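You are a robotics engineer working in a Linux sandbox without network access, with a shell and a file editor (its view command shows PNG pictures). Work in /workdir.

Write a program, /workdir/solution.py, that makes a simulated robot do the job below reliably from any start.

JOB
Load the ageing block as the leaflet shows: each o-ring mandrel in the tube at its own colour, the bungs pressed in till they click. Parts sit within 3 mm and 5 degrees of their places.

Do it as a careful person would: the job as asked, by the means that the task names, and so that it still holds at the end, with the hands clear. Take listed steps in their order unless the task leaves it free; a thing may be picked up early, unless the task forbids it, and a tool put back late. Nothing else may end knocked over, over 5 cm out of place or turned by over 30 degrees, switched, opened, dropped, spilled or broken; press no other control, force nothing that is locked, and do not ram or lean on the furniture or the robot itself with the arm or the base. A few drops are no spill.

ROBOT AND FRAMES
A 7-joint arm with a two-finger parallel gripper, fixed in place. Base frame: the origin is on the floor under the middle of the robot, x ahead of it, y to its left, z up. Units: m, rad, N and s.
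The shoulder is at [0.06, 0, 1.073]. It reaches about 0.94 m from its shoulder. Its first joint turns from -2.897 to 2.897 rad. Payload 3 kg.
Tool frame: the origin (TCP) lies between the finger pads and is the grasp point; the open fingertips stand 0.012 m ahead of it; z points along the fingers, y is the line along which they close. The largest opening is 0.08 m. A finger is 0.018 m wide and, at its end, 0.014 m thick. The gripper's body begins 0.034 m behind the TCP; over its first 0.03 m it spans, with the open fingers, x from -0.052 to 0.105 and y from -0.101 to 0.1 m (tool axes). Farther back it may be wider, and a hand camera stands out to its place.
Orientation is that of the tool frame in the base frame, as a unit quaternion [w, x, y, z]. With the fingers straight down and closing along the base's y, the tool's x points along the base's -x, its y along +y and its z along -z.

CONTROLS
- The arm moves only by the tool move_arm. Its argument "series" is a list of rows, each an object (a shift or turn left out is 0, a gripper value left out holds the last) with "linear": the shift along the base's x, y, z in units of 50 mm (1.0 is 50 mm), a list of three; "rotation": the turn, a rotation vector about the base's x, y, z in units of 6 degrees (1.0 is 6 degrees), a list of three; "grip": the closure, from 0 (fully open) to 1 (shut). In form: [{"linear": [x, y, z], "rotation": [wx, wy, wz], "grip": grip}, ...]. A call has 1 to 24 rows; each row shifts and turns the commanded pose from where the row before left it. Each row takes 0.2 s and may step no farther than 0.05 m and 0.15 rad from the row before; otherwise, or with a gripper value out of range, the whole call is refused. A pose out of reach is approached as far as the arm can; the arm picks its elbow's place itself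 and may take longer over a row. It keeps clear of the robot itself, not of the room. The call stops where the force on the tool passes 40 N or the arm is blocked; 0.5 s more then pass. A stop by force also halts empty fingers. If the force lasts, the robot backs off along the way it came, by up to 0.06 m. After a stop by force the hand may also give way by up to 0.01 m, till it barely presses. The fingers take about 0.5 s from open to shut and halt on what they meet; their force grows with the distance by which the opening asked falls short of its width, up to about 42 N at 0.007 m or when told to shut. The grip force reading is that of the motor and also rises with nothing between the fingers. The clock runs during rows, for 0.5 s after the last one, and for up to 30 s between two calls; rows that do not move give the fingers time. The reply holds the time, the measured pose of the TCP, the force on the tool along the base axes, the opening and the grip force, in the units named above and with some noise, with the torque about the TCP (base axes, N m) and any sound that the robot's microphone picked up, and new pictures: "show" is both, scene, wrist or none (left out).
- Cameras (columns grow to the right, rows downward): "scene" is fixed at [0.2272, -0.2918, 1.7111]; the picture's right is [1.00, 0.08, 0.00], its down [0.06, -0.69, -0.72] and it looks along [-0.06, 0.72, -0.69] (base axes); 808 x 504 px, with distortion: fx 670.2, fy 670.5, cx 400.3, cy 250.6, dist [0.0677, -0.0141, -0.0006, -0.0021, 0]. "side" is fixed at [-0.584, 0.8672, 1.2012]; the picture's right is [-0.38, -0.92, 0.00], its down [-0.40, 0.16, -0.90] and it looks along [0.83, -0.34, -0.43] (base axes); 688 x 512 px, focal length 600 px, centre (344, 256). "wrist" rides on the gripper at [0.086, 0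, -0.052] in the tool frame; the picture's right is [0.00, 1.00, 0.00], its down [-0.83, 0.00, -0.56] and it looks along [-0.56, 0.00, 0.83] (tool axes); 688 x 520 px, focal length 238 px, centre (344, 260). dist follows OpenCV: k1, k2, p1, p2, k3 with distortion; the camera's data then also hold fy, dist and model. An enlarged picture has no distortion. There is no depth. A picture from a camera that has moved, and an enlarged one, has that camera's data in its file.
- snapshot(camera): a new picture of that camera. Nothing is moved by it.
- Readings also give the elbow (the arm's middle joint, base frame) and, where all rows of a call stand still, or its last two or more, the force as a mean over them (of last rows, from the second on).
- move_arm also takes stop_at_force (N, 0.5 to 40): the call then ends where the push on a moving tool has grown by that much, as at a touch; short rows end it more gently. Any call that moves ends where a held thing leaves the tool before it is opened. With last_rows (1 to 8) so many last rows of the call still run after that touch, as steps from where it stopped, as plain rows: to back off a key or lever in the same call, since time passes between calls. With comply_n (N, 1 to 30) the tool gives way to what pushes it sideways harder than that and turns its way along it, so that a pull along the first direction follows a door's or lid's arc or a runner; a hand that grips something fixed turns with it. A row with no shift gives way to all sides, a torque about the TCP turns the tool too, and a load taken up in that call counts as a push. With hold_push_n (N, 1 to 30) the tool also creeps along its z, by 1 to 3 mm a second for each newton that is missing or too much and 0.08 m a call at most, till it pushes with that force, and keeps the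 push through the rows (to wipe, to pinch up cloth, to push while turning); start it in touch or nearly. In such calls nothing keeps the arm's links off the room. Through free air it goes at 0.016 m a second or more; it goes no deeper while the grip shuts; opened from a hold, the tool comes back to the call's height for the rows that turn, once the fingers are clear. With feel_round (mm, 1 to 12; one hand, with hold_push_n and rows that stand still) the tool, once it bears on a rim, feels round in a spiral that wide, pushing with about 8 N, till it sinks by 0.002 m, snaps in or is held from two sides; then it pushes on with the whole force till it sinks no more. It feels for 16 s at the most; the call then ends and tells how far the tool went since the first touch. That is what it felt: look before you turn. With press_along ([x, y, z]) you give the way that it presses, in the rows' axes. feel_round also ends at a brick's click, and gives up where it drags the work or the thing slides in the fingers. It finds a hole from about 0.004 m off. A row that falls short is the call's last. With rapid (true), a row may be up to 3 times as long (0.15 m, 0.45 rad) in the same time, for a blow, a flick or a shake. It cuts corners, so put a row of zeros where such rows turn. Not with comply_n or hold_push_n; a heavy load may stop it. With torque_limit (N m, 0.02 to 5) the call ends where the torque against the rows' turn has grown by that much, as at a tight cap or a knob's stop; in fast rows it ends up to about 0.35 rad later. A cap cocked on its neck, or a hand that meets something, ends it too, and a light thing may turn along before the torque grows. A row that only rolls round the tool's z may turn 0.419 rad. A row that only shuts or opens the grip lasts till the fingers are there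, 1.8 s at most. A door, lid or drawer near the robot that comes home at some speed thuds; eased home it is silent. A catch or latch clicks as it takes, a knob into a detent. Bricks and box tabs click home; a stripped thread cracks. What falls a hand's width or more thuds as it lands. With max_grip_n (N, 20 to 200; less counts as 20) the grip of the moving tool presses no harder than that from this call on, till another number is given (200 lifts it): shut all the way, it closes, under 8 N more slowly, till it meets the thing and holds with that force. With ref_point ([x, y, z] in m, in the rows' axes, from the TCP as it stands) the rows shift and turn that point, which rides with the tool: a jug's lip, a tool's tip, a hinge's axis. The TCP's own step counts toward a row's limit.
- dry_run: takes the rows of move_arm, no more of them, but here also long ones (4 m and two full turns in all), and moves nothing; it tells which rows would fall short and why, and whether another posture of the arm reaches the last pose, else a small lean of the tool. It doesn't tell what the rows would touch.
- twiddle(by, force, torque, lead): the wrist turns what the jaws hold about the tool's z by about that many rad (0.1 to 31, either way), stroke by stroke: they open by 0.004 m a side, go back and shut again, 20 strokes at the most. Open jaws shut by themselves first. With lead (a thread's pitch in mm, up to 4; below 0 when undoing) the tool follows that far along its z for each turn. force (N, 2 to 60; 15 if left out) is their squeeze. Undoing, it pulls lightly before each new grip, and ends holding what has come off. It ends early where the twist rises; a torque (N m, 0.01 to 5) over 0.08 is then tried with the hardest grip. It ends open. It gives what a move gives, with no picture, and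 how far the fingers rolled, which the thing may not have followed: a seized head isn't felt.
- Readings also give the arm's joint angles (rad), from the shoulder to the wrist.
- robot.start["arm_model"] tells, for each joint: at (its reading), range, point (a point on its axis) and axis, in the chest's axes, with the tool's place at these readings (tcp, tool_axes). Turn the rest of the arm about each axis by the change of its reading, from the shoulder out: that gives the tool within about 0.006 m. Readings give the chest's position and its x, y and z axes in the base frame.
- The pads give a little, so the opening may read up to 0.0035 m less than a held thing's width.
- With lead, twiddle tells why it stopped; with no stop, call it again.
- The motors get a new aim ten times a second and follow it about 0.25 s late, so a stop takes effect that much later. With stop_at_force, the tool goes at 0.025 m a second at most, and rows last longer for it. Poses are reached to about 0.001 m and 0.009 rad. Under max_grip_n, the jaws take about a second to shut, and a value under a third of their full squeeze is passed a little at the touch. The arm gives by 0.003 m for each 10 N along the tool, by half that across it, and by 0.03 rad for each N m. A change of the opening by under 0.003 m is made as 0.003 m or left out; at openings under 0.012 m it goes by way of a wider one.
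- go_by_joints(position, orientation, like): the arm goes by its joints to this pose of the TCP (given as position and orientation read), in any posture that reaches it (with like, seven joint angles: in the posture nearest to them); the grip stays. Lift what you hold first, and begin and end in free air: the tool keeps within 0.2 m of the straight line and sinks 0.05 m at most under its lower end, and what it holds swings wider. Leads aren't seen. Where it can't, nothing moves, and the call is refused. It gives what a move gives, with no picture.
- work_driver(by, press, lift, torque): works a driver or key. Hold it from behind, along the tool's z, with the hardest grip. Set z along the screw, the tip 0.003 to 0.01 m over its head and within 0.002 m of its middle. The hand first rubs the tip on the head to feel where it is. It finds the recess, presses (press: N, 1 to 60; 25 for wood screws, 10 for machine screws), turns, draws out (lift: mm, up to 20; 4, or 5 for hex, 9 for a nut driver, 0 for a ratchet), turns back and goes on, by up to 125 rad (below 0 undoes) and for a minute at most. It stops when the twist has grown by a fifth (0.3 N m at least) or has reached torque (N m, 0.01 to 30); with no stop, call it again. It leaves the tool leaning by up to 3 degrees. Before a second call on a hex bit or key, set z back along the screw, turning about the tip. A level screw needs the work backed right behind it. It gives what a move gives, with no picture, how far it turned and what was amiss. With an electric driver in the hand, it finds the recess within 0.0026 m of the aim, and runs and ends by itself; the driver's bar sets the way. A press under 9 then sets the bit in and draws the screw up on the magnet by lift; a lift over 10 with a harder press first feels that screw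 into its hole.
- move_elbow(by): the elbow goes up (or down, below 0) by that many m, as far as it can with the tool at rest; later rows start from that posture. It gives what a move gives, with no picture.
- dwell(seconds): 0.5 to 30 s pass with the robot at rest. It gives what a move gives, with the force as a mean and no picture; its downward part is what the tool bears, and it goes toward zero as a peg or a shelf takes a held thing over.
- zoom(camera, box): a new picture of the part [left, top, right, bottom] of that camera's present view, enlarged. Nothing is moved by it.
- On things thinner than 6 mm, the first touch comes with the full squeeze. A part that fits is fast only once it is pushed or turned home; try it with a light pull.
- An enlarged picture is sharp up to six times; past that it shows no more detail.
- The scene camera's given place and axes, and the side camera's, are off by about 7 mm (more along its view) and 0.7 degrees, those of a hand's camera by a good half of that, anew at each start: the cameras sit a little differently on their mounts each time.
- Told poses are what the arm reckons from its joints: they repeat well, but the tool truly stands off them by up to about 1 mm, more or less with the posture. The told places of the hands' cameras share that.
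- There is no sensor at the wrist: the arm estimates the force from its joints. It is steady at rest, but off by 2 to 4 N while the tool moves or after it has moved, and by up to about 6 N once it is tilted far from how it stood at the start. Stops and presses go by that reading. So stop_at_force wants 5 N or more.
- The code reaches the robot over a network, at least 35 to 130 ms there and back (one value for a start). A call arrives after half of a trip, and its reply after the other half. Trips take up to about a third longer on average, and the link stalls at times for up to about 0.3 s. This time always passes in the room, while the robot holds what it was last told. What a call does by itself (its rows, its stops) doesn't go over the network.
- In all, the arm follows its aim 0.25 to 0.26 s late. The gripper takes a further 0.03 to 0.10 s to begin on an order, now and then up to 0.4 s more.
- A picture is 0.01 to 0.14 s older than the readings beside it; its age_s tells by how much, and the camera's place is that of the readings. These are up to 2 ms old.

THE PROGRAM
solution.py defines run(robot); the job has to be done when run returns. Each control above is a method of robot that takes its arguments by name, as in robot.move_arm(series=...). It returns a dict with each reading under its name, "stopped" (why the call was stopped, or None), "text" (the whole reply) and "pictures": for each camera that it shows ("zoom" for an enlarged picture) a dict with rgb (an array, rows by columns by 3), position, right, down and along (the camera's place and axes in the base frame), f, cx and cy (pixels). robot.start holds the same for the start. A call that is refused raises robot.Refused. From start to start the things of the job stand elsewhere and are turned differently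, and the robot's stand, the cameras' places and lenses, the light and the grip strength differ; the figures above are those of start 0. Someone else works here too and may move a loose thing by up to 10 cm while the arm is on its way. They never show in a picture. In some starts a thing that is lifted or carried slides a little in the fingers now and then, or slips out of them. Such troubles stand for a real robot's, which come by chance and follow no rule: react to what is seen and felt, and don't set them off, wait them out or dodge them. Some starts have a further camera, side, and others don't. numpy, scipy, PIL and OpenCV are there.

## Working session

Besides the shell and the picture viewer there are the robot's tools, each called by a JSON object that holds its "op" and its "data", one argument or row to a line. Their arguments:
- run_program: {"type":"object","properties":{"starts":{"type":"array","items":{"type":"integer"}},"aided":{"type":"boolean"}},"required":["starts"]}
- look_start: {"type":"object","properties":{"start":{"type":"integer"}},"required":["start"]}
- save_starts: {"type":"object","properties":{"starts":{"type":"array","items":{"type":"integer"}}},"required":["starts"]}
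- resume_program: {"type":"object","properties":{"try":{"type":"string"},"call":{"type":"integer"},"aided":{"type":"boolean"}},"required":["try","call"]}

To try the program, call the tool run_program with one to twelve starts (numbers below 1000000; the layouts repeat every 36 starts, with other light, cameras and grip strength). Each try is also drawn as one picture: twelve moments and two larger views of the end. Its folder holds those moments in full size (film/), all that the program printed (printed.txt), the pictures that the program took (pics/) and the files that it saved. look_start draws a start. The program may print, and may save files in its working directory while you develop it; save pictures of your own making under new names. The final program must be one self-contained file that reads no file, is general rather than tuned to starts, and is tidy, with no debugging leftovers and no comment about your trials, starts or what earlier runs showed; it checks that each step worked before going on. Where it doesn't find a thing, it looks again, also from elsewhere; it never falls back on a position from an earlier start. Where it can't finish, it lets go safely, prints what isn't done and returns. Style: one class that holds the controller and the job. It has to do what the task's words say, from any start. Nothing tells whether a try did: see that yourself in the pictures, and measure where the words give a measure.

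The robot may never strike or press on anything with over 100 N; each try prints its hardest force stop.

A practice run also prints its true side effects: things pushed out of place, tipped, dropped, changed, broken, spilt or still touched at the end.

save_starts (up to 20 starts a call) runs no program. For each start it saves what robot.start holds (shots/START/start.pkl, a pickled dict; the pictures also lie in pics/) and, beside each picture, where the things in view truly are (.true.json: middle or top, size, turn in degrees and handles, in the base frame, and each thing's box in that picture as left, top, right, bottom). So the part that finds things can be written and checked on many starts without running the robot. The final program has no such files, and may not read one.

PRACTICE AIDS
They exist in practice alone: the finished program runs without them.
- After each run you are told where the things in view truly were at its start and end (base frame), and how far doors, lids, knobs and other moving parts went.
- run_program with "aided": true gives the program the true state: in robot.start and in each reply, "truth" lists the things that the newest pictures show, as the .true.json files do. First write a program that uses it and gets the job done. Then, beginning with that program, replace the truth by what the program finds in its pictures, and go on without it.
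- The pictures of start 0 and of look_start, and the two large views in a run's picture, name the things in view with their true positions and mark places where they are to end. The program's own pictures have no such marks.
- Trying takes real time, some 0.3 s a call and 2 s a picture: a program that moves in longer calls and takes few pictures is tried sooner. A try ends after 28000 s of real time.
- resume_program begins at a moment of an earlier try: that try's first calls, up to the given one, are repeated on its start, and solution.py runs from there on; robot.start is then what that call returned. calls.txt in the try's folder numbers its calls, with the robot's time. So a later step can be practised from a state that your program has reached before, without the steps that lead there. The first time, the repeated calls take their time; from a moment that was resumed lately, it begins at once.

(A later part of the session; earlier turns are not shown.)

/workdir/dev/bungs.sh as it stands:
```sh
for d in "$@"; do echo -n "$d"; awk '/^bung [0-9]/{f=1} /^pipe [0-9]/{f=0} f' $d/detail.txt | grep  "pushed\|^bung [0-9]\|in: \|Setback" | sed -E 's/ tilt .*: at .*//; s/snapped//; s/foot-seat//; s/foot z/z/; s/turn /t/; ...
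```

{"op": "run_program", "data": {
  "starts": [27,25,89]
}}

```text
start 27: the program ran to its end; ended at 609 s after 428 calls; force stops 0; side effects: none; picture: runs/039_start27/film.png
truly, at the start (base frame, m): ageing block middle [0.217, 0.543, 0.757], turned -61.0 degrees; ageing tube middle [-0.128, 0.713, 0.772], turned -178.0 degrees; ageing tube middle [-0.048, 0.549, 0.772], turned -64.0 degrees; ageing tube middle [0.05, 0.723, 0.772], turned 79.0 degrees; ageing tube middle [0.086, 0.648, 0.772], turned -88.0 degrees; o-ring mandrel middle [0.344, 0.402, 0.762], turned -104.0 degrees; o-ring mandrel middle [0.329, 0.266, 0.762], turned -54.0 degrees; o-ring mandrel middle [0.404, 0.317, 0.762], turned 122.0 degrees; o-ring mandrel middle [0.195, 0.26, 0.762], turned -171.0 degrees; vent pipe middle [0.191, 0.344, 0.766], turned 53.0 degrees; vent pipe middle [0.228, 0.316, 0.766], turned 53.0 degrees; vent pipe middle [0.219, 0.38, 0.766], turned 53.0 degrees; vent pipe middle [0.256, 0.353, 0.766], turned 53.0 degrees; bored bung middle [0.081, 0.417, 0.742], turned 39.0 degrees; bored bung middle [0.102, 0.507, 0.742], turned -170.0 degrees; bored bung middle [0.171, 0.429, 0.742], turned 48.0 degrees
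truly, at the end (base frame, m): ageing block middle [0.218, 0.543, 0.757], turned -61.0 degrees; ageing tube middle [0.239, 0.522, 0.787], turned -121.0 degrees; ageing tube middle [0.212, 0.572, 0.787], turned -59.0 degrees; ageing tube middle [0.185, 0.622, 0.787], turned 158.0 degrees; ageing tube middle [0.266, 0.472, 0.787], turned -57.0 degrees; o-ring mandrel middle [0.184, 0.623, 0.781], turned -17.0 degrees; o-ring mandrel middle [0.211, 0.573, 0.781], turned -34.0 degrees; o-ring mandrel middle [0.238, 0.522, 0.781], turned -148.0 degrees; o-ring mandrel middle [0.267, 0.473, 0.781], turned -132.0 degrees; vent pipe middle [0.184, 0.622, 0.856], turned 5.0 degrees; vent pipe middle [0.211, 0.572, 0.856], turned 35.0 degrees; vent pipe middle [0.239, 0.522, 0.856], turned 11.0 degrees; vent pipe middle [0.266, 0.472, 0.856], turned 41.0 degrees; bored bung middle [0.185, 0.622, 0.83], turned 158.0 degrees; bored bung middle [0.212, 0.572, 0.83], turned -59.0 degrees; bored bung middle [0.266, 0.472, 0.83], turned -147.0 degrees

loaded 16 clicked 4 calls 428 real 717

start 25: the program ran to its end; ended at 593 s after 419 calls; force stops 0; side effects: none; picture: runs/039_start25/film.png
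truly, at the start (base frame, m): ageing block middle [0.523, 0.496, 0.757], turned -47.0 degrees; ageing tube middle [0.158, 0.647, 0.772], turned -160.0 degrees; ageing tube middle [0.253, 0.525, 0.772], turned -179.0 degrees; ageing tube middle [0.284, 0.737, 0.772], turned -62.0 degrees; ageing tube middle [0.361, 0.598, 0.776], turned 31.0 degrees; o-ring mandrel middle [0.595, 0.248, 0.762], turned -88.0 degrees; o-ring mandrel middle [0.551, 0.223, 0.762], turned -48.0 degrees; o-ring mandrel middle [0.804, 0.298, 0.762], turned 12.0 degrees; o-ring mandrel middle [0.613, 0.138, 0.762], turned 45.0 degrees; vent pipe middle [0.669, 0.346, 0.766], turned 32.0 degrees; vent pipe middle [0.694, 0.307, 0.766], turned 32.0 degrees; vent pipe middle [0.708, 0.37, 0.766], turned 32.0 degrees; vent pipe middle [0.733, 0.331, 0.766], turned 32.0 degrees; bored bung middle [0.344, 0.485, 0.742], turned -147.0 degrees; bored bung middle [0.435, 0.437, 0.742], turned 71.0 degrees; bored bung middle [0.507, 0.258, 0.742], turned 53.0 degrees
truly, at the end (base frame, m): ageing block middle [0.523, 0.496, 0.757], turned -47.0 degrees; ageing tube middle [0.509, 0.523, 0.787], turned -117.0 degrees; ageing tube middle [0.471, 0.564, 0.787], turned -74.0 degrees; ageing tube middle [0.587, 0.439, 0.787], turned -26.0 degrees; ageing tube middle [0.549, 0.481, 0.787], turned 17.0 degrees; o-ring mandrel middle [0.472, 0.565, 0.781], turned 67.0 degrees; o-ring mandrel middle [0.51, 0.522, 0.781], turned 23.0 degrees; o-ring mandrel middle [0.548, 0.48, 0.781], turned 92.0 degrees; o-ring mandrel middle [0.587, 0.44, 0.781], turned 169.0 degrees; vent pipe middle [0.509, 0.522, 0.856], turned 69.0 degrees; vent pipe middle [0.471, 0.564, 0.856], turned 95.0 degrees; vent pipe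 middle [0.548, 0.481, 0.856], turned -5.0 degrees; vent pipe middle [0.587, 0.439, 0.856], turned 42.0 degrees; bored bung middle [0.509, 0.523, 0.83], turned -117.0 degrees; bored bung middle [0.549, 0.481, 0.83], turned 107.0 degrees; bored bung middle [0.471, 0.564, 0.83], turned -164.0 degrees

loaded 16 clicked 4 calls 419 real 705

start 89: the program ran to its end; ended at 547 s after 404 calls; force stops 0; side effects: none; picture: runs/039_start89/film.png
truly, at the start (base frame, m): ageing block middle [0.592, -0.168, 0.757], turned -133.0 degrees; ageing tube middle [0.781, 0.165, 0.772], turned 26.0 degrees; ageing tube middle [0.598, 0.145, 0.772], turned -73.0 degrees; ageing tube middle [0.814, 0.052, 0.772], turned 5.0 degrees; ageing tube middle [0.767, -0.023, 0.772], turned 121.0 degrees; o-ring mandrel middle [0.447, -0.236, 0.762], turned -38.0 degrees; o-ring mandrel middle [0.213, -0.227, 0.762], turned -146.0 degrees; o-ring mandrel middle [0.438, -0.29, 0.762], turned -174.0 degrees; o-ring mandrel middle [0.272, -0.212, 0.762], turned 1.0 degrees; vent pipe middle [0.418, -0.124, 0.766], turned -36.0 degrees; vent pipe middle [0.391, -0.161, 0.766], turned -36.0 degrees; vent pipe middle [0.455, -0.151, 0.766], turned -36.0 degrees; vent pipe middle [0.428, -0.188, 0.766], turned -36.0 degrees; bored bung middle [0.526, 0.058, 0.742], turned 68.0 degrees; bored bung middle [0.72, -0.068, 0.742], turned 68.0 degrees; bored bung middle [0.519, -0.089, 0.742], turned -104.0 degrees
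truly, at the end (base frame, m): ageing block middle [0.592, -0.168, 0.757], turned -133.0 degrees; ageing tube middle [0.618, -0.154, 0.787], turned 108.0 degrees; ageing tube middle [0.579, -0.195, 0.787], turned 1.0 degrees; ageing tube middle [0.54, -0.237, 0.787], turned 83.0 degrees; ageing tube middle [0.657, -0.112, 0.787], turned 143.0 degrees; o-ring mandrel middle [0.656, -0.112, 0.781], turned 0.0 degrees; o-ring mandrel middle [0.618, -0.154, 0.781], turned -6.0 degrees; o-ring mandrel middle [0.579, -0.195, 0.781], turned -66.0 degrees; o-ring mandrel middle [0.541, -0.237, 0.781], turned 105.0 degrees; vent pipe middle [0.578, -0.195, 0.856], turned -70.0 degrees; vent pipe middle [0.539, -0.237, 0.856], turned -39.0 degrees; vent pipe middle [0.657, -0.112, 0.856], turned -70.0 degrees; vent pipe middle [0.617, -0.153, 0.856], turned -38.0 degrees; bored bung middle [0.657, -0.112, 0.83], turned 143.0 degrees; bored bung middle [0.54, -0.237, 0.83], turned 83.0 degrees; bored bung middle [0.579, -0.195, 0.83], turned 1.0 degrees

loaded 16 clicked 4 calls 404 real 637
```

```bash
cd /workdir; grep -h "mandrel [0-9]" runs/039_start27/detail.txt runs/039_start89/detail.txt; grep -h "STOP\|!!" runs/039_*/detail.txt; grep -v "s move_arm$\|s zoom$\|s snapshot$\|s dry_run$\|s move_elbow$" runs/036_start25/calls.txt | head; cat runs/036_start25/printed.txt; wc -l runs/036_start25/calls.txt; bash dev/bungs.sh runs/039_*
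```

```text
mandrel 0 tilt 0 call 114 t 179.4: at [345. 402. 730.] turn 25 lean 0 hold [ 0.  0. 62.] open 30 plan s 0.3
mandrel 1 tilt 0 call 136 t 208.4: at [329. 265. 730.] turn -5 lean 0 hold [ 0.  0. 62.] open 30 plan s 0.3
mandrel 2 tilt 0 call 157 t 238.6: at [404. 316. 730.] turn -3 lean 0 hold [ 0.  0. 62.] open 30 plan s 0.2
mandrel 3 tilt 0 call 180 t 269.7: at [195. 259. 730.] turn -2 lean -12 hold [ 0.  0. 64.] open 30 plan s 0.4
mandrel 0 tilt 0 call 115 t 177.1: at [ 448. -237.  730.] turn 11 lean 0 hold [ 0.  0. 62.] open 30 plan s 0.3
mandrel 1 tilt 0 call 135 t 202.1: at [ 213. -226.  730.] turn -14 lean -12 hold [ 0.  0. 64.] open 30 plan s 0.4
mandrel 2 tilt 0 call 156 t 232.2: at [ 438. -289.  730.] turn 7 lean 0 hold [ 0.  0. 62.] open 30 plan s 0.2
mandrel 3 tilt 0 call 178 t 260.1: at [ 271. -213.  730.] turn -5 lean -12 hold [ 0.  0. 64.] open 30 plan s 0.3
430 runs/036_start25/calls.txt
runs/039_start25
bung 0; in: t-54 [-0.7 0.2 6.4] w3; pushed: from 6.2 [ 0. -1. -0.]; p25 z 4.7 t31 - F24.1; pushed: from 5.8 [ 1. -2. -2.]; p30 z -2.3 t30 SNAP F18.6;
bung 1; in: t-49 [0.7 0.9 6.4] w3; pushed: from 6.3 [ 0. 1. -1.]; p25 z -0.2 t36 SNAP F25.2;
bung 2; in: t-44 [-0.5 -0.3 5.7] w311; pushed: from 6.3 [ 0. -1. -1.]; p25 z -1.5 t41 SNAP F24.0;
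bung 3; in: t-40 [1.1 0.5 9. ] w302; pushed: from 6.0 [-0. -2. 3.]; p25 z -0.2 t45 SNAP F24.0;

runs/039_start27
bung 0; in: t-9 [0.5 1.2 6.3] w32; pushed: from 6.4 [-2. -1. -1.]; p25 z 4.3 t76 - F24.0; pushed: from 5.9 [ 1. 0. -1.]; p30 z -3.0 t76 SNAP F29.6;
bung 1; in: t-5 [0.3 0.6 6.3] w32; pushed: from 6.3 [ 0. 0. -1.]; p25 z -1.0 t80 SNAP F25.7;
bung 2; in: t-1 [0.6 0.6 9.1] w32; pushed: from 6.3 [-0. -0. 4.]; p25 z 0.1 t85 SNAP F24.8;
bung 3; pushed: from 10.4 [1. 0. 1.]; p8 z 6.0 t13 - F6.7; in: t13 [ 0.2 -0.9 6. ] w32; pushed: from 6.5 [ 1. 2. -1.]; p25 z 0.3 t98 SNAP F24.8;

runs/039_start89
bung 0; in: t1 [ 0. -0.2 5.7] w31; pushed: from 5.8 [-0. 0. -0.]; p25 z -3.3 t86 SNAP F15.6;
bung 1; in: t16 [ 0.5 -0.3 8.5] w301; pushed: from 5.3 [-1. -0. 4.]; p25 z -0.2 t101 SNAP F23.7;
bung 2; in: t21 [-0.1 -0.3 9. ] w319; pushed: from 5.5 [0. 0. 6.]; p25 z -0.2 t105 SNAP F24.8;
bung 3; in: t26 [ 1.1 -0.3 8.6] w322; pushed: from 5.5 [-1. 0. 5.]; p25 z -0.4 t112 SNAP F25.1;
```

{"op": "run_program", "data": {
  "starts": [164,165,166,167,168,169,170,171,172,173,144,145]
}}

```text
start 164: the program ran to its end; ended at 546 s after 409 calls; force stops 0; side effects: none; picture: runs/040_start164/film.png
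truly, at the start (base frame, m): ageing block middle [0.183, 0.59, 0.757], turned -44.0 degrees; ageing tube middle [-0.125, 0.799, 0.772], turned 131.0 degrees; ageing tube middle [-0.065, 0.551, 0.772], turned 14.0 degrees; ageing tube middle [0.005, 0.831, 0.772], turned 171.0 degrees; ageing tube middle [0.04, 0.74, 0.772], turned -24.0 degrees; o-ring mandrel middle [0.304, 0.269, 0.762], turned 128.0 degrees; o-ring mandrel middle [0.234, 0.314, 0.762], turned -89.0 degrees; o-ring mandrel middle [0.437, 0.377, 0.762], turned 121.0 degrees; o-ring mandrel middle [0.309, 0.343, 0.762], turned -8.0 degrees; vent pipe middle [0.314, 0.474, 0.766], turned 13.0 degrees; vent pipe middle [0.324, 0.43, 0.766], turned 13.0 degrees; vent pipe middle [0.358, 0.485, 0.766], turned 13.0 degrees; vent pipe middle [0.369, 0.44, 0.766], turned 13.0 degrees; bored bung middle [0.028, 0.547, 0.742], turned -44.0 degrees; bored bung middle [0.09, 0.506, 0.742], turned 173.0 degrees; bored bung middle [0.175, 0.361, 0.742], turned 121.0 degrees
truly, at the end (base frame, m): ageing block middle [0.183, 0.59, 0.757], turned -44.0 degrees; ageing tube middle [0.21, 0.576, 0.787], turned -163.0 degrees; ageing tube middle [0.169, 0.616, 0.787], turned 43.0 degrees; ageing tube middle [0.251, 0.536, 0.787], turned -103.0 degrees; ageing tube middle [0.129, 0.656, 0.787], turned 37.0 degrees; o-ring mandrel middle [0.128, 0.656, 0.781], turned -137.0 degrees; o-ring mandrel middle [0.17, 0.616, 0.781], turned -84.0 degrees; o-ring mandrel middle [0.211, 0.577, 0.781], turned -168.0 degrees; o-ring mandrel middle [0.251, 0.536, 0.781], turned 82.0 degrees; vent pipe middle [0.251, 0.536, 0.856], turned -15.0 degrees; vent pipe middle [0.128, 0.656, 0.856], turned 15.0 degrees; vent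 pipe middle [0.21, 0.576, 0.856], turned 45.0 degrees; vent pipe middle [0.169, 0.616, 0.856], turned 15.0 degrees; bored bung middle [0.169, 0.616, 0.83], turned 43.0 degrees; bored bung middle [0.21, 0.576, 0.83], turned -73.0 degrees; bored bung middle [0.129, 0.656, 0.83], turned -143.0 degrees

loaded 16 clicked 4 calls 409 real 940

start 165: the program ran to its end; ended at 1904 s after 1137 calls; force stops 0; side effects: ab tube1 broken; picture: runs/040_start165/film.png
truly, at the start (base frame, m): ageing block middle [0.528, 0.494, 0.757], turned 140.0 degrees; ageing tube middle [0.183, 0.73, 0.772], turned -44.0 degrees; ageing tube middle [0.216, 0.551, 0.772], turned -7.0 degrees; ageing tube middle [0.257, 0.762, 0.772], turned 11.0 degrees; ageing tube middle [0.435, 0.636, 0.772], turned -117.0 degrees; o-ring mandrel middle [0.584, 0.28, 0.762], turned 32.0 degrees; o-ring mandrel middle [0.494, 0.28, 0.762], turned 38.0 degrees; o-ring mandrel middle [0.707, 0.223, 0.762], turned 146.0 degrees; o-ring mandrel middle [0.608, 0.144, 0.762], turned -87.0 degrees; vent pipe middle [0.639, 0.384, 0.766], turned 42.0 degrees; vent pipe middle [0.67, 0.35, 0.766], turned 42.0 degrees; vent pipe middle [0.673, 0.415, 0.766], turned 42.0 degrees; vent pipe middle [0.704, 0.381, 0.766], turned 42.0 degrees; bored bung middle [0.405, 0.479, 0.742], turned -175.0 degrees; bored bung middle [0.5, 0.39, 0.742], turned 112.0 degrees; bored bung middle [0.39, 0.398, 0.742], turned 34.0 degrees
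truly, at the end (base frame, m): ageing block middle [0.528, 0.494, 0.757], turned 140.0 degrees; ageing tube middle [0.587, 0.432, 0.787], turned 90.0 degrees; ageing tube middle [-8.866, 8.529, -59.989], turned -42.0 degrees; ageing tube middle [0.501, 0.505, 0.787], turned -17.0 degrees; ageing tube middle [0.544, 0.469, 0.787], turned -19.0 degrees; o-ring mandrel middle [0.587, 0.432, 0.781], turned -128.0 degrees; o-ring mandrel middle [0.544, 0.468, 0.781], turned -134.0 degrees; o-ring mandrel middle [0.501, 0.506, 0.781], turned -169.0 degrees; o-ring mandrel middle [0.608, 0.144, 0.762], turned -87.0 degrees; vent pipe middle [0.501, 0.505, 0.856], turned 95.0 degrees; vent pipe middle [0.587, 0.432, 0.856], turned 73.0 degrees; vent pipe middle [0.673, 0.415, 0.766], turned 42.0 degrees; vent pipe middle [0.544, 0.468, 0.856], turned 95.0 degrees; bored bung middle [0.405, 0.479, 0.742], turned -175.0 degrees; bored bung middle [0.501, 0.505, 0.83], turned 163.0 degrees; bored bung middle [0.544, 0.469, 0.83], turned 161.0 degrees
[60] Setback: the tube slipped out of the fingers.
[198] Setback: no tube is to be seen.
[295] Setback: no tube is to be seen.
[394] Setback: no tube is to be seen.
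[495] Setback: no tube is to be seen.
[593] Setback: no tube is to be seen.
[694] Setback: no tube is to be seen.
[791] Setback: no tube is to be seen.
[1012] Setback: the pipe slipped out of the fingers.
[1137] Not done: the green station, from its tube on.
loaded 12 clicked 3 calls 1137 real 2396

start 166: the program ran to its end; ended at 541 s after 400 calls; force stops 0; side effects: none; picture: runs/040_start166/film.png
truly, at the start (base frame, m): ageing block middle [0.599, 0.424, 0.757], turned -61.0 degrees; ageing tube middle [0.227, 0.531, 0.776], turned 47.0 degrees; ageing tube middle [0.381, 0.437, 0.772], turned 78.0 degrees; ageing tube middle [0.389, 0.692, 0.772], turned 178.0 degrees; ageing tube middle [0.415, 0.355, 0.772], turned -126.0 degrees; o-ring mandrel middle [0.781, 0.313, 0.762], turned 33.0 degrees; o-ring mandrel middle [0.599, 0.094, 0.762], turned -23.0 degrees; o-ring mandrel middle [0.649, 0.215, 0.762], turned 77.0 degrees; o-ring mandrel middle [0.656, 0.069, 0.762], turned -162.0 degrees; vent pipe middle [0.549, 0.26, 0.766], turned 42.0 degrees; vent pipe middle [0.579, 0.226, 0.766], turned 42.0 degrees; vent pipe middle [0.583, 0.291, 0.766], turned 42.0 degrees; vent pipe middle [0.614, 0.256, 0.766], turned 42.0 degrees; bored bung middle [0.306, 0.405, 0.742], turned -39.0 degrees; bored bung middle [0.472, 0.23, 0.742], turned 73.0 degrees; bored bung middle [0.457, 0.311, 0.742], turned -19.0 degrees
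truly, at the end (base frame, m): ageing block middle [0.599, 0.424, 0.757], turned -61.0 degrees; ageing tube middle [0.565, 0.503, 0.787], turned 108.0 degrees; ageing tube middle [0.593, 0.453, 0.787], turned 131.0 degrees; ageing tube middle [0.648, 0.353, 0.787], turned -81.0 degrees; ageing tube middle [0.621, 0.403, 0.787], turned -35.0 degrees; o-ring mandrel middle [0.564, 0.503, 0.781], turned 137.0 degrees; o-ring mandrel middle [0.593, 0.454, 0.781], turned 73.0 degrees; o-ring mandrel middle [0.621, 0.402, 0.781], turned 175.0 degrees; o-ring mandrel middle [0.648, 0.354, 0.781], turned -52.0 degrees; vent pipe middle [0.594, 0.453, 0.856], turned 55.0 degrees; vent pipe middle [0.565, 0.502, 0.856], turned 85.0 degrees; vent pipe middle [0.648, 0.353, 0.856], turned 35.0 degrees; vent pipe middle [0.621, 0.403, 0.856], turned -13.0 degrees; bored bung middle [0.593, 0.453, 0.83], turned 41.0 degrees; bored bung middle [0.565, 0.503, 0.83], turned -162.0 degrees; bored bung middle [0.648, 0.353, 0.83], turned 99.0 degrees

loaded 16 clicked 4 calls 400 real 925

start 167: the program ran to its end; ended at 621 s after 421 calls; force stops 0; side effects: none; picture: runs/040_start167/film.png
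truly, at the start (base frame, m): ageing block middle [0.52, 0.381, 0.757], turned 72.0 degrees; ageing tube middle [0.426, 0.663, 0.772], turned -59.0 degrees; ageing tube middle [0.428, 0.563, 0.772], turned -101.0 degrees; ageing tube middle [0.467, 0.782, 0.772], turned -20.0 degrees; ageing tube middle [0.57, 0.597, 0.776], turned 13.0 degrees; o-ring mandrel middle [0.575, 0.105, 0.762], turned 38.0 degrees; o-ring mandrel middle [0.392, 0.186, 0.762], turned -60.0 degrees; o-ring mandrel middle [0.441, 0.144, 0.762], turned 12.0 degrees; o-ring mandrel middle [0.404, 0.061, 0.762], turned 156.0 degrees; vent pipe middle [0.501, 0.218, 0.766], turned -2.0 degrees; vent pipe middle [0.5, 0.172, 0.766], turned -2.0 degrees; vent pipe middle [0.547, 0.216, 0.766], turned -2.0 degrees; vent pipe middle [0.546, 0.17, 0.766], turned -2.0 degrees; bored bung middle [0.384, 0.499, 0.742], turned -133.0 degrees; bored bung middle [0.387, 0.439, 0.742], turned 15.0 degrees; bored bung middle [0.399, 0.356, 0.742], turned 49.0 degrees
truly, at the end (base frame, m): ageing block middle [0.52, 0.381, 0.757], turned 72.0 degrees; ageing tube middle [0.502, 0.356, 0.787], turned -91.0 degrees; ageing tube middle [0.485, 0.302, 0.787], turned -118.0 degrees; ageing tube middle [0.537, 0.465, 0.787], turned -25.0 degrees; ageing tube middle [0.52, 0.411, 0.787], turned 93.0 degrees; o-ring mandrel middle [0.485, 0.301, 0.781], turned 51.0 degrees; o-ring mandrel middle [0.502, 0.357, 0.781], turned -22.0 degrees; o-ring mandrel middle [0.519, 0.41, 0.781], turned 93.0 degrees; o-ring mandrel middle [0.536, 0.465, 0.781], turned 137.0 degrees; vent pipe middle [0.537, 0.466, 0.856], turned -45.0 degrees; vent pipe middle [0.485, 0.302, 0.856], turned -45.0 degrees; vent pipe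 middle [0.519, 0.411, 0.856], turned -15.0 degrees; vent pipe middle [0.502, 0.356, 0.856], turned -45.0 degrees; bored bung middle [0.502, 0.356, 0.83], turned 89.0 degrees; bored bung middle [0.52, 0.411, 0.83], turned 93.0 degrees; bored bung middle [0.537, 0.465, 0.83], turned 155.0 degrees

loaded 16 clicked 4 calls 421 real 1148

start 168: the program ran to its end; ended at 566 s after 412 calls; force stops 0; side effects: none; picture: runs/040_start168/film.png
truly, at the start (base frame, m): ageing block middle [0.611, 0.179, 0.757], turned -70.0 degrees; ageing tube middle [0.42, 0.494, 0.772], turned -149.0 degrees; ageing tube middle [0.389, 0.352, 0.772], turned 83.0 degrees; ageing tube middle [0.669, 0.372, 0.772], turned -142.0 degrees; ageing tube middle [0.584, 0.337, 0.772], turned -2.0 degrees; o-ring mandrel middle [0.574, -0.108, 0.762], turned -1.0 degrees; o-ring mandrel middle [0.368, -0.044, 0.762], turned 11.0 degrees; o-ring mandrel middle [0.487, -0.146, 0.762], turned -37.0 degrees; o-ring mandrel middle [0.373, -0.114, 0.762], turned -158.0 degrees; vent pipe middle [0.438, 0.029, 0.766], turned -18.0 degrees; vent pipe middle [0.424, -0.015, 0.766], turned -18.0 degrees; vent pipe middle [0.482, 0.015, 0.766], turned -18.0 degrees; vent pipe middle [0.468, -0.029, 0.766], turned -18.0 degrees; bored bung middle [0.449, 0.199, 0.742], turned -10.0 degrees; bored bung middle [0.465, 0.282, 0.742], turned -152.0 degrees; bored bung middle [0.465, 0.095, 0.742], turned -84.0 degrees
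truly, at the end (base frame, m): ageing block middle [0.611, 0.179, 0.757], turned -70.0 degrees; ageing tube middle [0.629, 0.155, 0.787], turned -75.0 degrees; ageing tube middle [0.61, 0.209, 0.787], turned 143.0 degrees; ageing tube middle [0.591, 0.262, 0.787], turned 16.0 degrees; ageing tube middle [0.648, 0.101, 0.787], turned 44.0 degrees; o-ring mandrel middle [0.59, 0.262, 0.781], turned -171.0 degrees; o-ring mandrel middle [0.611, 0.209, 0.781], turned 74.0 degrees; o-ring mandrel middle [0.629, 0.155, 0.781], turned 46.0 degrees; o-ring mandrel middle [0.648, 0.102, 0.781], turned -98.0 degrees; vent pipe middle [0.591, 0.262, 0.856], turned -15.0 degrees; vent pipe middle [0.609, 0.209, 0.856], turned 5.0 degrees; vent pipe middle [0.629, 0.154, 0.856], turned -25.0 degrees; vent pipe middle [0.648, 0.101, 0.856], turned -5.0 degrees; bored bung middle [0.591, 0.262, 0.83], turned -164.0 degrees; bored bung middle [0.61, 0.209, 0.83], turned -37.0 degrees; bored bung middle [0.648, 0.101, 0.83], turned 44.0 degrees

loaded 16 clicked 4 calls 412 real 1053

start 169: the program ran to its end; ended at 563 s after 405 calls; force stops 0; side effects: none; picture: runs/040_start169/film.png
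truly, at the start (base frame, m): ageing block middle [0.523, 0.496, 0.757], turned -47.0 degrees; ageing tube middle [0.158, 0.647, 0.772], turned -160.0 degrees; ageing tube middle [0.253, 0.525, 0.772], turned -179.0 degrees; ageing tube middle [0.284, 0.737, 0.772], turned -62.0 degrees; ageing tube middle [0.361, 0.598, 0.776], turned 31.0 degrees; o-ring mandrel middle [0.595, 0.248, 0.762], turned -88.0 degrees; o-ring mandrel middle [0.551, 0.223, 0.762], turned -48.0 degrees; o-ring mandrel middle [0.804, 0.298, 0.762], turned 12.0 degrees; o-ring mandrel middle [0.614, 0.138, 0.762], turned 45.0 degrees; vent pipe middle [0.669, 0.346, 0.766], turned 32.0 degrees; vent pipe middle [0.694, 0.307, 0.766], turned 32.0 degrees; vent pipe middle [0.709, 0.37, 0.766], turned 32.0 degrees; vent pipe middle [0.733, 0.331, 0.766], turned 32.0 degrees; bored bung middle [0.344, 0.484, 0.742], turned -147.0 degrees; bored bung middle [0.435, 0.437, 0.742], turned 70.0 degrees; bored bung middle [0.507, 0.258, 0.742], turned 53.0 degrees
truly, at the end (base frame, m): ageing block middle [0.523, 0.496, 0.757], turned -47.0 degrees; ageing tube middle [0.51, 0.523, 0.787], turned 152.0 degrees; ageing tube middle [0.471, 0.565, 0.787], turned -158.0 degrees; ageing tube middle [0.587, 0.44, 0.787], turned -117.0 degrees; ageing tube middle [0.549, 0.481, 0.787], turned 17.0 degrees; o-ring mandrel middle [0.47, 0.565, 0.781], turned -15.0 degrees; o-ring mandrel middle [0.51, 0.522, 0.781], turned -4.0 degrees; o-ring mandrel middle [0.549, 0.48, 0.781], turned 62.0 degrees; o-ring mandrel middle [0.588, 0.439, 0.781], turned 67.0 degrees; vent pipe middle [0.51, 0.523, 0.856], turned 65.0 degrees; vent pipe middle [0.471, 0.565, 0.856], turned 95.0 degrees; vent pipe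 middle [0.548, 0.481, 0.856], turned 84.0 degrees; vent pipe middle [0.587, 0.439, 0.856], turned 43.0 degrees; bored bung middle [0.51, 0.523, 0.83], turned -118.0 degrees; bored bung middle [0.549, 0.481, 0.83], turned 107.0 degrees; bored bung middle [0.471, 0.565, 0.83], turned 112.0 degrees

loaded 16 clicked 4 calls 405 real 996

start 170: the program ran to its end; ended at 155 s after 61 calls; force stops 0; side effects: none; picture: runs/040_start170/film.png
truly, at the start (base frame, m): ageing block middle [0.543, 0.35, 0.757], turned -103.0 degrees; ageing tube middle [0.374, 0.673, 0.772], turned -10.0 degrees; ageing tube middle [0.403, 0.438, 0.772], turned -7.0 degrees; ageing tube middle [0.493, 0.609, 0.776], turned 2.0 degrees; ageing tube middle [0.495, 0.546, 0.776], turned 2.0 degrees; o-ring mandrel middle [0.599, 0.152, 0.762], turned 74.0 degrees; o-ring mandrel middle [0.356, 0.275, 0.762], turned 93.0 degrees; o-ring mandrel middle [0.54, 0.001, 0.762], turned -160.0 degrees; o-ring mandrel middle [0.388, 0.058, 0.762], turned -5.0 degrees; vent pipe middle [0.43, 0.156, 0.766], turned 13.0 degrees; vent pipe middle [0.44, 0.111, 0.766], turned 13.0 degrees; vent pipe middle [0.475, 0.166, 0.766], turned 13.0 degrees; vent pipe middle [0.485, 0.121, 0.766], turned 13.0 degrees; bored bung middle [0.392, 0.339, 0.742], turned 76.0 degrees; bored bung middle [0.346, 0.412, 0.742], turned -149.0 degrees; bored bung middle [0.428, 0.264, 0.742], turned 168.0 degrees
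truly, at the end (base frame, m): ageing block middle [0.543, 0.35, 0.757], turned -103.0 degrees; ageing tube middle [0.374, 0.673, 0.772], turned -10.0 degrees; ageing tube middle [0.403, 0.438, 0.772], turned -7.0 degrees; ageing tube middle [0.493, 0.609, 0.776], turned 2.0 degrees; ageing tube middle [0.495, 0.546, 0.776], turned 2.0 degrees; o-ring mandrel middle [0.599, 0.152, 0.762], turned 74.0 degrees; o-ring mandrel middle [0.356, 0.275, 0.762], turned 93.0 degrees; o-ring mandrel middle [0.54, 0.001, 0.762], turned -160.0 degrees; o-ring mandrel middle [0.388, 0.058, 0.762], turned -5.0 degrees; vent pipe middle [0.43, 0.156, 0.766], turned 13.0 degrees; vent pipe middle [0.44, 0.111, 0.766], turned 13.0 degrees; vent pipe middle [0.475, 0.166, 0.766], turned 13.0 degrees; vent pipe middle [0.485, 0.121, 0.766], turned 13.0 degrees; bored bung middle [0.392, 0.339, 0.742], turned 76.0 degrees; bored bung middle [0.346, 0.412, 0.742], turned -149.0 degrees; bored bung middle [0.428, 0.264, 0.742], turned 168.0 degrees
[17] Setback: the block is nowhere to be seen.
[35] Setback: the block is nowhere to be seen.
[47] Setback: the block is nowhere to be seen.
[59] Setback: the block is nowhere to be seen.
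[61] Not done: the red station, from its tube on.
[61] Not done: the black station, from its tube on.
[61] Not done: the blue station, from its tube on.
[61] Not done: the green station, from its tube on.
loaded 0 clicked 0 calls 61 real 112

start 171: the program ran to its end; ended at 554 s after 412 calls; force stops 0; side effects: none; picture: runs/040_start171/film.png
truly, at the start (base frame, m): ageing block middle [0.217, 0.543, 0.757], turned -61.0 degrees; ageing tube middle [-0.128, 0.713, 0.772], turned -178.0 degrees; ageing tube middle [-0.048, 0.549, 0.772], turned -64.0 degrees; ageing tube middle [0.05, 0.723, 0.772], turned 79.0 degrees; ageing tube middle [0.086, 0.648, 0.772], turned -88.0 degrees; o-ring mandrel middle [0.344, 0.402, 0.762], turned -104.0 degrees; o-ring mandrel middle [0.329, 0.266, 0.762], turned -54.0 degrees; o-ring mandrel middle [0.404, 0.317, 0.762], turned 122.0 degrees; o-ring mandrel middle [0.195, 0.26, 0.762], turned -171.0 degrees; vent pipe middle [0.191, 0.344, 0.766], turned 53.0 degrees; vent pipe middle [0.228, 0.316, 0.766], turned 53.0 degrees; vent pipe middle [0.219, 0.38, 0.766], turned 53.0 degrees; vent pipe middle [0.256, 0.353, 0.766], turned 53.0 degrees; bored bung middle [0.081, 0.417, 0.742], turned 39.0 degrees; bored bung middle [0.102, 0.507, 0.742], turned -170.0 degrees; bored bung middle [0.171, 0.429, 0.742], turned 48.0 degrees
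truly, at the end (base frame, m): ageing block middle [0.217, 0.543, 0.757], turned -61.0 degrees; ageing tube middle [0.239, 0.522, 0.787], turned -123.0 degrees; ageing tube middle [0.211, 0.573, 0.787], turned -72.0 degrees; ageing tube middle [0.185, 0.622, 0.787], turned 87.0 degrees; ageing tube middle [0.266, 0.472, 0.787], turned -56.0 degrees; o-ring mandrel middle [0.184, 0.622, 0.781], turned -93.0 degrees; o-ring mandrel middle [0.211, 0.572, 0.781], turned -4.0 degrees; o-ring mandrel middle [0.24, 0.523, 0.781], turned -144.0 degrees; o-ring mandrel middle [0.266, 0.473, 0.781], turned -97.0 degrees; vent pipe middle [0.184, 0.622, 0.856], turned 5.0 degrees; vent pipe middle [0.211, 0.572, 0.856], turned 40.0 degrees; vent pipe middle [0.239, 0.522, 0.856], turned 5.0 degrees; vent pipe middle [0.266, 0.472, 0.856], turned 42.0 degrees; bored bung middle [0.185, 0.622, 0.83], turned 87.0 degrees; bored bung middle [0.211, 0.573, 0.83], turned -72.0 degrees; bored bung middle [0.266, 0.472, 0.83], turned -146.0 degrees

loaded 16 clicked 4 calls 412 real 994

start 172: the program ran to its end; ended at 648 s after 443 calls; force stops 0; side effects: none; picture: runs/040_start172/film.png
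truly, at the start (base frame, m): ageing block middle [0.462, 0.601, 0.757], turned -38.0 degrees; ageing tube middle [0.108, 0.693, 0.772], turned 48.0 degrees; ageing tube middle [0.187, 0.563, 0.772], turned -133.0 degrees; ageing tube middle [0.196, 0.785, 0.772], turned 5.0 degrees; ageing tube middle [0.327, 0.579, 0.772], turned -29.0 degrees; o-ring mandrel middle [0.622, 0.461, 0.762], turned -36.0 degrees; o-ring mandrel middle [0.557, 0.279, 0.762], turned -112.0 degrees; o-ring mandrel middle [0.597, 0.339, 0.762], turned -142.0 degrees; o-ring mandrel middle [0.679, 0.354, 0.762], turned -13.0 degrees; vent pipe middle [0.435, 0.321, 0.766], turned 65.0 degrees; vent pipe middle [0.477, 0.301, 0.766], turned 65.0 degrees; vent pipe middle [0.455, 0.363, 0.766], turned 65.0 degrees; vent pipe middle [0.497, 0.343, 0.766], turned 65.0 degrees; bored bung middle [0.405, 0.507, 0.742], turned -10.0 degrees; bored bung middle [0.279, 0.508, 0.742], turned 158.0 degrees; bored bung middle [0.422, 0.432, 0.742], turned 109.0 degrees
truly, at the end (base frame, m): ageing block middle [0.462, 0.601, 0.757], turned -38.0 degrees; ageing tube middle [0.445, 0.626, 0.787], turned 84.0 degrees; ageing tube middle [0.4, 0.66, 0.787], turned -131.0 degrees; ageing tube middle [0.535, 0.556, 0.787], turned 59.0 degrees; ageing tube middle [0.49, 0.591, 0.787], turned -62.0 degrees; o-ring mandrel middle [0.4, 0.661, 0.781], turned 31.0 degrees; o-ring mandrel middle [0.445, 0.626, 0.781], turned 77.0 degrees; o-ring mandrel middle [0.489, 0.591, 0.781], turned 170.0 degrees; o-ring mandrel middle [0.535, 0.555, 0.781], turned 55.0 degrees; vent pipe middle [0.445, 0.625, 0.856], turned 81.0 degrees; vent pipe middle [0.4, 0.66, 0.856], turned 105.0 degrees; vent pipe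 middle [0.534, 0.556, 0.856], turned 70.0 degrees; vent pipe middle [0.49, 0.591, 0.856], turned 88.0 degrees; bored bung middle [0.49, 0.591, 0.83], turned 28.0 degrees; bored bung middle [0.445, 0.626, 0.83], turned -96.0 degrees; bored bung middle [0.535, 0.556, 0.83], turned 149.0 degrees
[376] Setback: the pipe slipped out of the fingers.
loaded 16 clicked 4 calls 443 real 1149

start 173: the program ran to its end; ended at 564 s after 418 calls; force stops 1, the hardest at 40 N; side effects: none; picture: runs/040_start173/film.png
truly, at the start (base frame, m): ageing block middle [0.417, 0.608, 0.757], turned -38.0 degrees; ageing tube middle [0.049, 0.696, 0.776], turned 53.0 degrees; ageing tube middle [0.238, 0.64, 0.772], turned 92.0 degrees; ageing tube middle [0.212, 0.824, 0.772], turned 40.0 degrees; ageing tube middle [0.253, 0.755, 0.772], turned -156.0 degrees; o-ring mandrel middle [0.3, 0.37, 0.762], turned -50.0 degrees; o-ring mandrel middle [0.381, 0.353, 0.762], turned -23.0 degrees; o-ring mandrel middle [0.504, 0.378, 0.762], turned -134.0 degrees; o-ring mandrel middle [0.467, 0.422, 0.762], turned 65.0 degrees; vent pipe middle [0.353, 0.484, 0.766], turned 19.0 degrees; vent pipe middle [0.368, 0.44, 0.766], turned 19.0 degrees; vent pipe middle [0.396, 0.499, 0.766], turned 19.0 degrees; vent pipe middle [0.411, 0.455, 0.766], turned 19.0 degrees; bored bung middle [0.167, 0.532, 0.742], turned -127.0 degrees; bored bung middle [0.266, 0.569, 0.742], turned 80.0 degrees; bored bung middle [0.243, 0.495, 0.742], turned -11.0 degrees
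truly, at the end (base frame, m): ageing block middle [0.417, 0.608, 0.757], turned -38.0 degrees; ageing tube middle [0.355, 0.668, 0.787], turned 103.0 degrees; ageing tube middle [0.4, 0.632, 0.787], turned 71.0 degrees; ageing tube middle [0.49, 0.562, 0.787], turned 117.0 degrees; ageing tube middle [0.445, 0.597, 0.787], turned 36.0 degrees; o-ring mandrel middle [0.355, 0.669, 0.781], turned 34.0 degrees; o-ring mandrel middle [0.399, 0.632, 0.781], turned 25.0 degrees; o-ring mandrel middle [0.444, 0.596, 0.781], turned 164.0 degrees; o-ring mandrel middle [0.49, 0.563, 0.781], turned 91.0 degrees; vent pipe middle [0.355, 0.668, 0.856], turned 15.0 degrees; vent pipe middle [0.489, 0.562, 0.856], turned 5.0 degrees; vent pipe middle [0.4, 0.632, 0.856], turned 16.0 degrees; vent pipe middle [0.445, 0.597, 0.856], turned 29.0 degrees; bored bung middle [0.4, 0.632, 0.83], turned -109.0 degrees; bored bung middle [0.355, 0.668, 0.83], turned -77.0 degrees; bored bung middle [0.49, 0.562, 0.83], turned 27.0 degrees

loaded 16 clicked 4 calls 418 real 1064

start 144: the program ran to its end; ended at 647 s after 461 calls; force stops 0; side effects: none; picture: runs/040_start144/film.png
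truly, at the start (base frame, m): ageing block middle [0.205, 0.624, 0.757], turned -33.0 degrees; ageing tube middle [-0.149, 0.755, 0.772], turned 0.0 degrees; ageing tube middle [0.018, 0.573, 0.772], turned -115.0 degrees; ageing tube middle [0.026, 0.82, 0.776], turned 64.0 degrees; ageing tube middle [0.084, 0.793, 0.776], turned 64.0 degrees; o-ring mandrel middle [0.413, 0.41, 0.762], turned 16.0 degrees; o-ring mandrel middle [0.257, 0.331, 0.762], turned 50.0 degrees; o-ring mandrel middle [0.385, 0.358, 0.762], turned -17.0 degrees; o-ring mandrel middle [0.336, 0.336, 0.762], turned 86.0 degrees; vent pipe middle [0.274, 0.464, 0.766], turned 49.0 degrees; vent pipe middle [0.309, 0.434, 0.766], turned 49.0 degrees; vent pipe middle [0.304, 0.499, 0.766], turned 49.0 degrees; vent pipe middle [0.339, 0.469, 0.766], turned 49.0 degrees; bored bung middle [0.087, 0.56, 0.742], turned 27.0 degrees; bored bung middle [0.141, 0.424, 0.742], turned 150.0 degrees; bored bung middle [0.062, 0.617, 0.742], turned -122.0 degrees
truly, at the end (base frame, m): ageing block middle [0.205, 0.624, 0.757], turned -33.0 degrees; ageing tube middle [0.186, 0.647, 0.787], turned 73.0 degrees; ageing tube middle [0.139, 0.679, 0.787], turned -19.0 degrees; ageing tube middle [0.281, 0.585, 0.787], turned -176.0 degrees; ageing tube middle [0.234, 0.616, 0.787], turned 124.0 degrees; o-ring mandrel middle [0.139, 0.68, 0.781], turned 150.0 degrees; o-ring mandrel middle [0.187, 0.647, 0.781], turned 146.0 degrees; o-ring mandrel middle [0.234, 0.615, 0.781], turned 89.0 degrees; o-ring mandrel middle [0.282, 0.584, 0.781], turned 151.0 degrees; vent pipe middle [0.139, 0.679, 0.856], turned 25.0 degrees; vent pipe middle [0.186, 0.647, 0.856], turned 55.0 degrees; vent pipe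 middle [0.234, 0.615, 0.856], turned 25.0 degrees; vent pipe middle [0.281, 0.584, 0.856], turned 55.0 degrees; bored bung middle [0.234, 0.616, 0.83], turned 124.0 degrees; bored bung middle [0.139, 0.679, 0.83], turned -19.0 degrees; bored bung middle [0.281, 0.585, 0.83], turned 4.0 degrees
[111] Setback: the tube slipped out of the fingers.
loaded 16 clicked 4 calls 461 real 1174

start 145: the program ran to its end; ended at 561 s after 416 calls; force stops 0; side effects: none; picture: runs/040_start145/film.png
truly, at the start (base frame, m): ageing block middle [0.256, 0.603, 0.757], turned -40.0 degrees; ageing tube middle [-0.061, 0.652, 0.772], turned 7.0 degrees; ageing tube middle [0.047, 0.599, 0.772], turned 59.0 degrees; ageing tube middle [0.002, 0.779, 0.776], turned 61.0 degrees; ageing tube middle [0.094, 0.776, 0.772], turned 129.0 degrees; o-ring mandrel middle [0.41, 0.512, 0.762], turned 118.0 degrees; o-ring mandrel middle [0.179, 0.432, 0.762], turned -51.0 degrees; o-ring mandrel middle [0.452, 0.439, 0.762], turned -21.0 degrees; o-ring mandrel middle [0.292, 0.323, 0.762], turned 9.0 degrees; vent pipe middle [0.269, 0.414, 0.766], turned 44.0 degrees; vent pipe middle [0.301, 0.381, 0.766], turned 44.0 degrees; vent pipe middle [0.302, 0.446, 0.766], turned 44.0 degrees; vent pipe middle [0.334, 0.413, 0.766], turned 44.0 degrees; bored bung middle [0.174, 0.516, 0.742], turned 101.0 degrees; bored bung middle [0.129, 0.462, 0.742], turned 102.0 degrees; bored bung middle [0.242, 0.463, 0.742], turned -164.0 degrees
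truly, at the end (base frame, m): ageing block middle [0.256, 0.603, 0.757], turned -40.0 degrees; ageing tube middle [0.196, 0.665, 0.787], turned 18.0 degrees; ageing tube middle [0.239, 0.628, 0.787], turned 106.0 degrees; ageing tube middle [0.327, 0.556, 0.787], turned 117.0 degrees; ageing tube middle [0.283, 0.592, 0.787], turned -140.0 degrees; o-ring mandrel middle [0.195, 0.665, 0.781], turned 177.0 degrees; o-ring mandrel middle [0.24, 0.628, 0.781], turned -44.0 degrees; o-ring mandrel middle [0.284, 0.592, 0.781], turned 52.0 degrees; o-ring mandrel middle [0.327, 0.557, 0.781], turned 63.0 degrees; vent pipe middle [0.195, 0.665, 0.856], turned 29.0 degrees; vent pipe middle [0.239, 0.628, 0.856], turned 45.0 degrees; vent pipe middle [0.283, 0.592, 0.856], turned 21.0 degrees; vent pipe middle [0.327, 0.556, 0.856], turned 45.0 degrees; bored bung middle [0.239, 0.628, 0.83], turned -164.0 degrees; bored bung middle [0.196, 0.665, 0.83], turned -162.0 degrees; bored bung middle [0.327, 0.556, 0.83], turned 27.0 degrees

loaded 16 clicked 4 calls 416 real 1000
```

```bash
cd /workdir; ls runs/040_start170/pics | head -40; sed -n 1,40p runs/040_start165/detail.txt | cut -c1-220; grep -n "^#5[5-9] \|^#6[0-1] " runs/040_start165/texts.txt | cut -c1-520; grep -n "def spot_block" -A40 src/50_spot.py
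```

```text
000_scene.json
000_scene.png
000_side.json
000_side.png
000_wrist.json
000_wrist.png
002_wrist.json
002_wrist.png
005_wrist.json
005_wrist.png
007_wrist.json
007_wrist.png
010_wrist.json
010_wrist.png
012_wrist.json
012_wrist.png
015_wrist.json
015_wrist.png
019_wrist.json
019_wrist.png
022_wrist.json
022_wrist.png
026_wrist.json
026_wrist.png
029_wrist.json
029_wrist.png
031_wrist.json
031_wrist.png
034_wrist.json
034_wrist.png
036_wrist.json
036_wrist.png
039_wrist.json
039_wrist.png
043_wrist.json
043_wrist.png
046_wrist.json
046_wrist.png
050_wrist.json
050_wrist.png
   elbow [ 0.7 -0.3 -0.4  2.5 -0.1  1.   0.1] -> [ 0.7 -0.3 -0.4  2.5 -0.1  1.   0.1]
   block#17 0.99 d [ 4.  -0.6 -0.9]
   block#19 0.99 d [ 2.7  1.7 -1.1]
   block#21 0.96 d [ 4.  -0.5 -0.6]
   elbow [ 1.3  0.5 -0.5  1.9  0.3  0.9  1. ] -> [ 1.1  0.4 -0.3  1.9  0.2  0.9  1.1]
   block#24 0.98 d [ 2.5 -2.6 -1.5]
   block#26 0.99 d [ 3.8 -0.6 -1.7]
   block#13 0.94 d [-0.9 -0.7  0. ]
bench ['tube', 'pipe'] bun:0.86 bun:0.85 bun:0.85 bun:0.85 bla:0.67 red:0.65 gre:0.63 blu:0.60 pip:0.58 pip:0.55 pip:0.55 tub:0.52 pip:0.50 tub:0.48 tub:0.47 tub:0.41 call 26
tube 0 tilt 0 call 27 t 52.0: at [181. 729. 729.] turn -1 lean 0 hold [ 0.  0. 76.] open 46 plan s 3.8
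   tube#30 0.50 dfoot [ 1.5  0.8 -0.1] dtop [ 1.6  0.8 -0.1]
   tube#35 0.56 dfoot [0.2 0.4 0.3] dtop [0.2 0.4 0.3]
   block#40 0.95 d [0.2 0.5 0. ]
   held#41 0.54 dfoot [ 0.2  0.2 -0. ] dtop [ 0.2  0.1 -0. ]
   held#41 0.54 dfoot [-0.5  0.2 -0.2] dtop [ 0.6  0.1 -0.2]
   held#41 0.54 dfoot [-0.5  0.2 -0.4] dtop [ 0.8  0.1 -0.4]
   block#41 0.98 d [ 0.1 -0.1  0. ]
   held#43 0.52 dfoot [ 0.1  0.1 -0. ] dtop [ 0.1 -0.  -0. ]
   held#43 0.52 dfoot [ 0.4  0.1 -0.1] dtop [ 0.3  0.  -0.1]
   held#43 0.52 dfoot [ 0.4  0.1 -0.1] dtop [ 0.3  0.  -0.1]
   in: turn 1 foot-seat [0.7 0.7 0.2] w 0.0298
   tube#48 0.55 dfoot [ 0.6  0.1 -0.2] dtop [ 0.6  0.1 -0.2]
tube 1 tilt 0 call 49 t 90.5: at [215. 549. 729.] turn -4 lean 0 hold [ 0.  0. 76.] open 46 plan s 0.3
   tube#52 0.47 dfoot [ 0.3  1.8 -0.1] dtop [ 0.3  1.8 -0.1]
   tube#57 0.49 dfoot [0.3 0.1 0.1] dtop [0.3 0.1 0.1]
   STOP 60 stopped in row 4: the held thing left the tool; the commanded pose is now the measured one
!! Setback: the tube slipped out of the fingers.
   heard crash call 61
   block#62 0.93 d [ 0.2 -0.3  0. ]
   tube#63 0.08 dfoot [-1.1  2.7  1.9] dtop [-1.1  2.7  1.9]
   not seated tube 1
   block#65 0.95 d [ 0.5 -0.2  0. ]
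   tube#66 0.04 dfoot [-0.7  1.7 -0. ] dtop [-0.7  1.7 -0. ]
   not seated tube 1
   block#69 0.95 d [-0.2  0.3  0. ]
   tube#70 0.05 dfoot [ 1.6 -1.7  2. ] dtop [ 1.6 -1.7  2. ]
   not seated tube 1
   elbow [ 0.8 -0.3 -0.5  2.5 -0.2  1.   0.2] -> [ 0.8 -0.3 -0.5  2.5 -0.2  1.   0.2]
   elbow [ 0.7  0.6 -0.4  1.4  0.2  1.2 -0.1] -> [ 0.5  0.6 -0.1  1.4  0.1  1.2 -0. ]
   block#81 0.94 d [-0.6 -0.3  0. ]
58:#55 move_arm {'series': 6, 'stop_at_force': 8} t=100.1 | position=[0.2155, 0.551, 0.8051] | force=[-0.3, -0.2, 1.2] | grip_width=0.0459 | finger_force=0.0 | joint angles=[1.227, 0.513, 0.066, 2.124, -0.065, 0.508, 0.115]
59:#56 move_arm {'series': 3} t=101.3 | position=[0.2157, 0.5508, 0.8055] | force=[-0.2, -0.1, 0.9] | mean force=[-0.27, -0.02, 1.09] | grip_width=0.0459 | finger_force=0.0 | joint angles=[1.225, 0.511, 0.066, 2.124, -0.063, 0.51, 0.115]
60:#57 zoom {'camera': 'wrist', 'box': [218, 186, 464, 432]} 2.11 times; it has an f, cx and cy of its own=
61:#58 move_arm {'series': 1} t=102.9 | position=[0.2155, 0.5504, 0.8056] | force=[-0.3, -0.2, 1.0] | mean force=[-0.14, -0.06, 1.19] | grip_width=0.0293 | finger_force=44.6 | joint angles=[1.23, 0.51, 0.061, 2.129, -0.07, 0.503, 0.124]
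62:#59 dry_run {'series': 2} every row is in reach=
64:#60 move_arm {'series': 20} stopped=stopped in row 4: the held thing left the tool; the commanded pose is now the measured one | t=104.4 | position=[0.2158, 0.5502, 0.8849] | force=[0.0, 0.5, 0.6] | grip_width=0.0 | finger_force=33.9 | joint angles=[1.21, 0.337, 0.086, 2.145, -0.054, 0.654, 0.112] | stopped in row 4=the held thing left the tool; the commanded pose is now the measured one
65:#61 move_arm {'series': 18} t=108.6 | position=[0.5429, 0.4689, 0.9274] | force=[-0.2, 0.3, 0.1] | mean force=[-0.01, 0.36, -0.02] | grip_width=0.08 | finger_force=0.1 | joint angles=[0.866, 0.496, -0.105, 1.784, 0.068, 0.78, -0.042] | heard=crash
```

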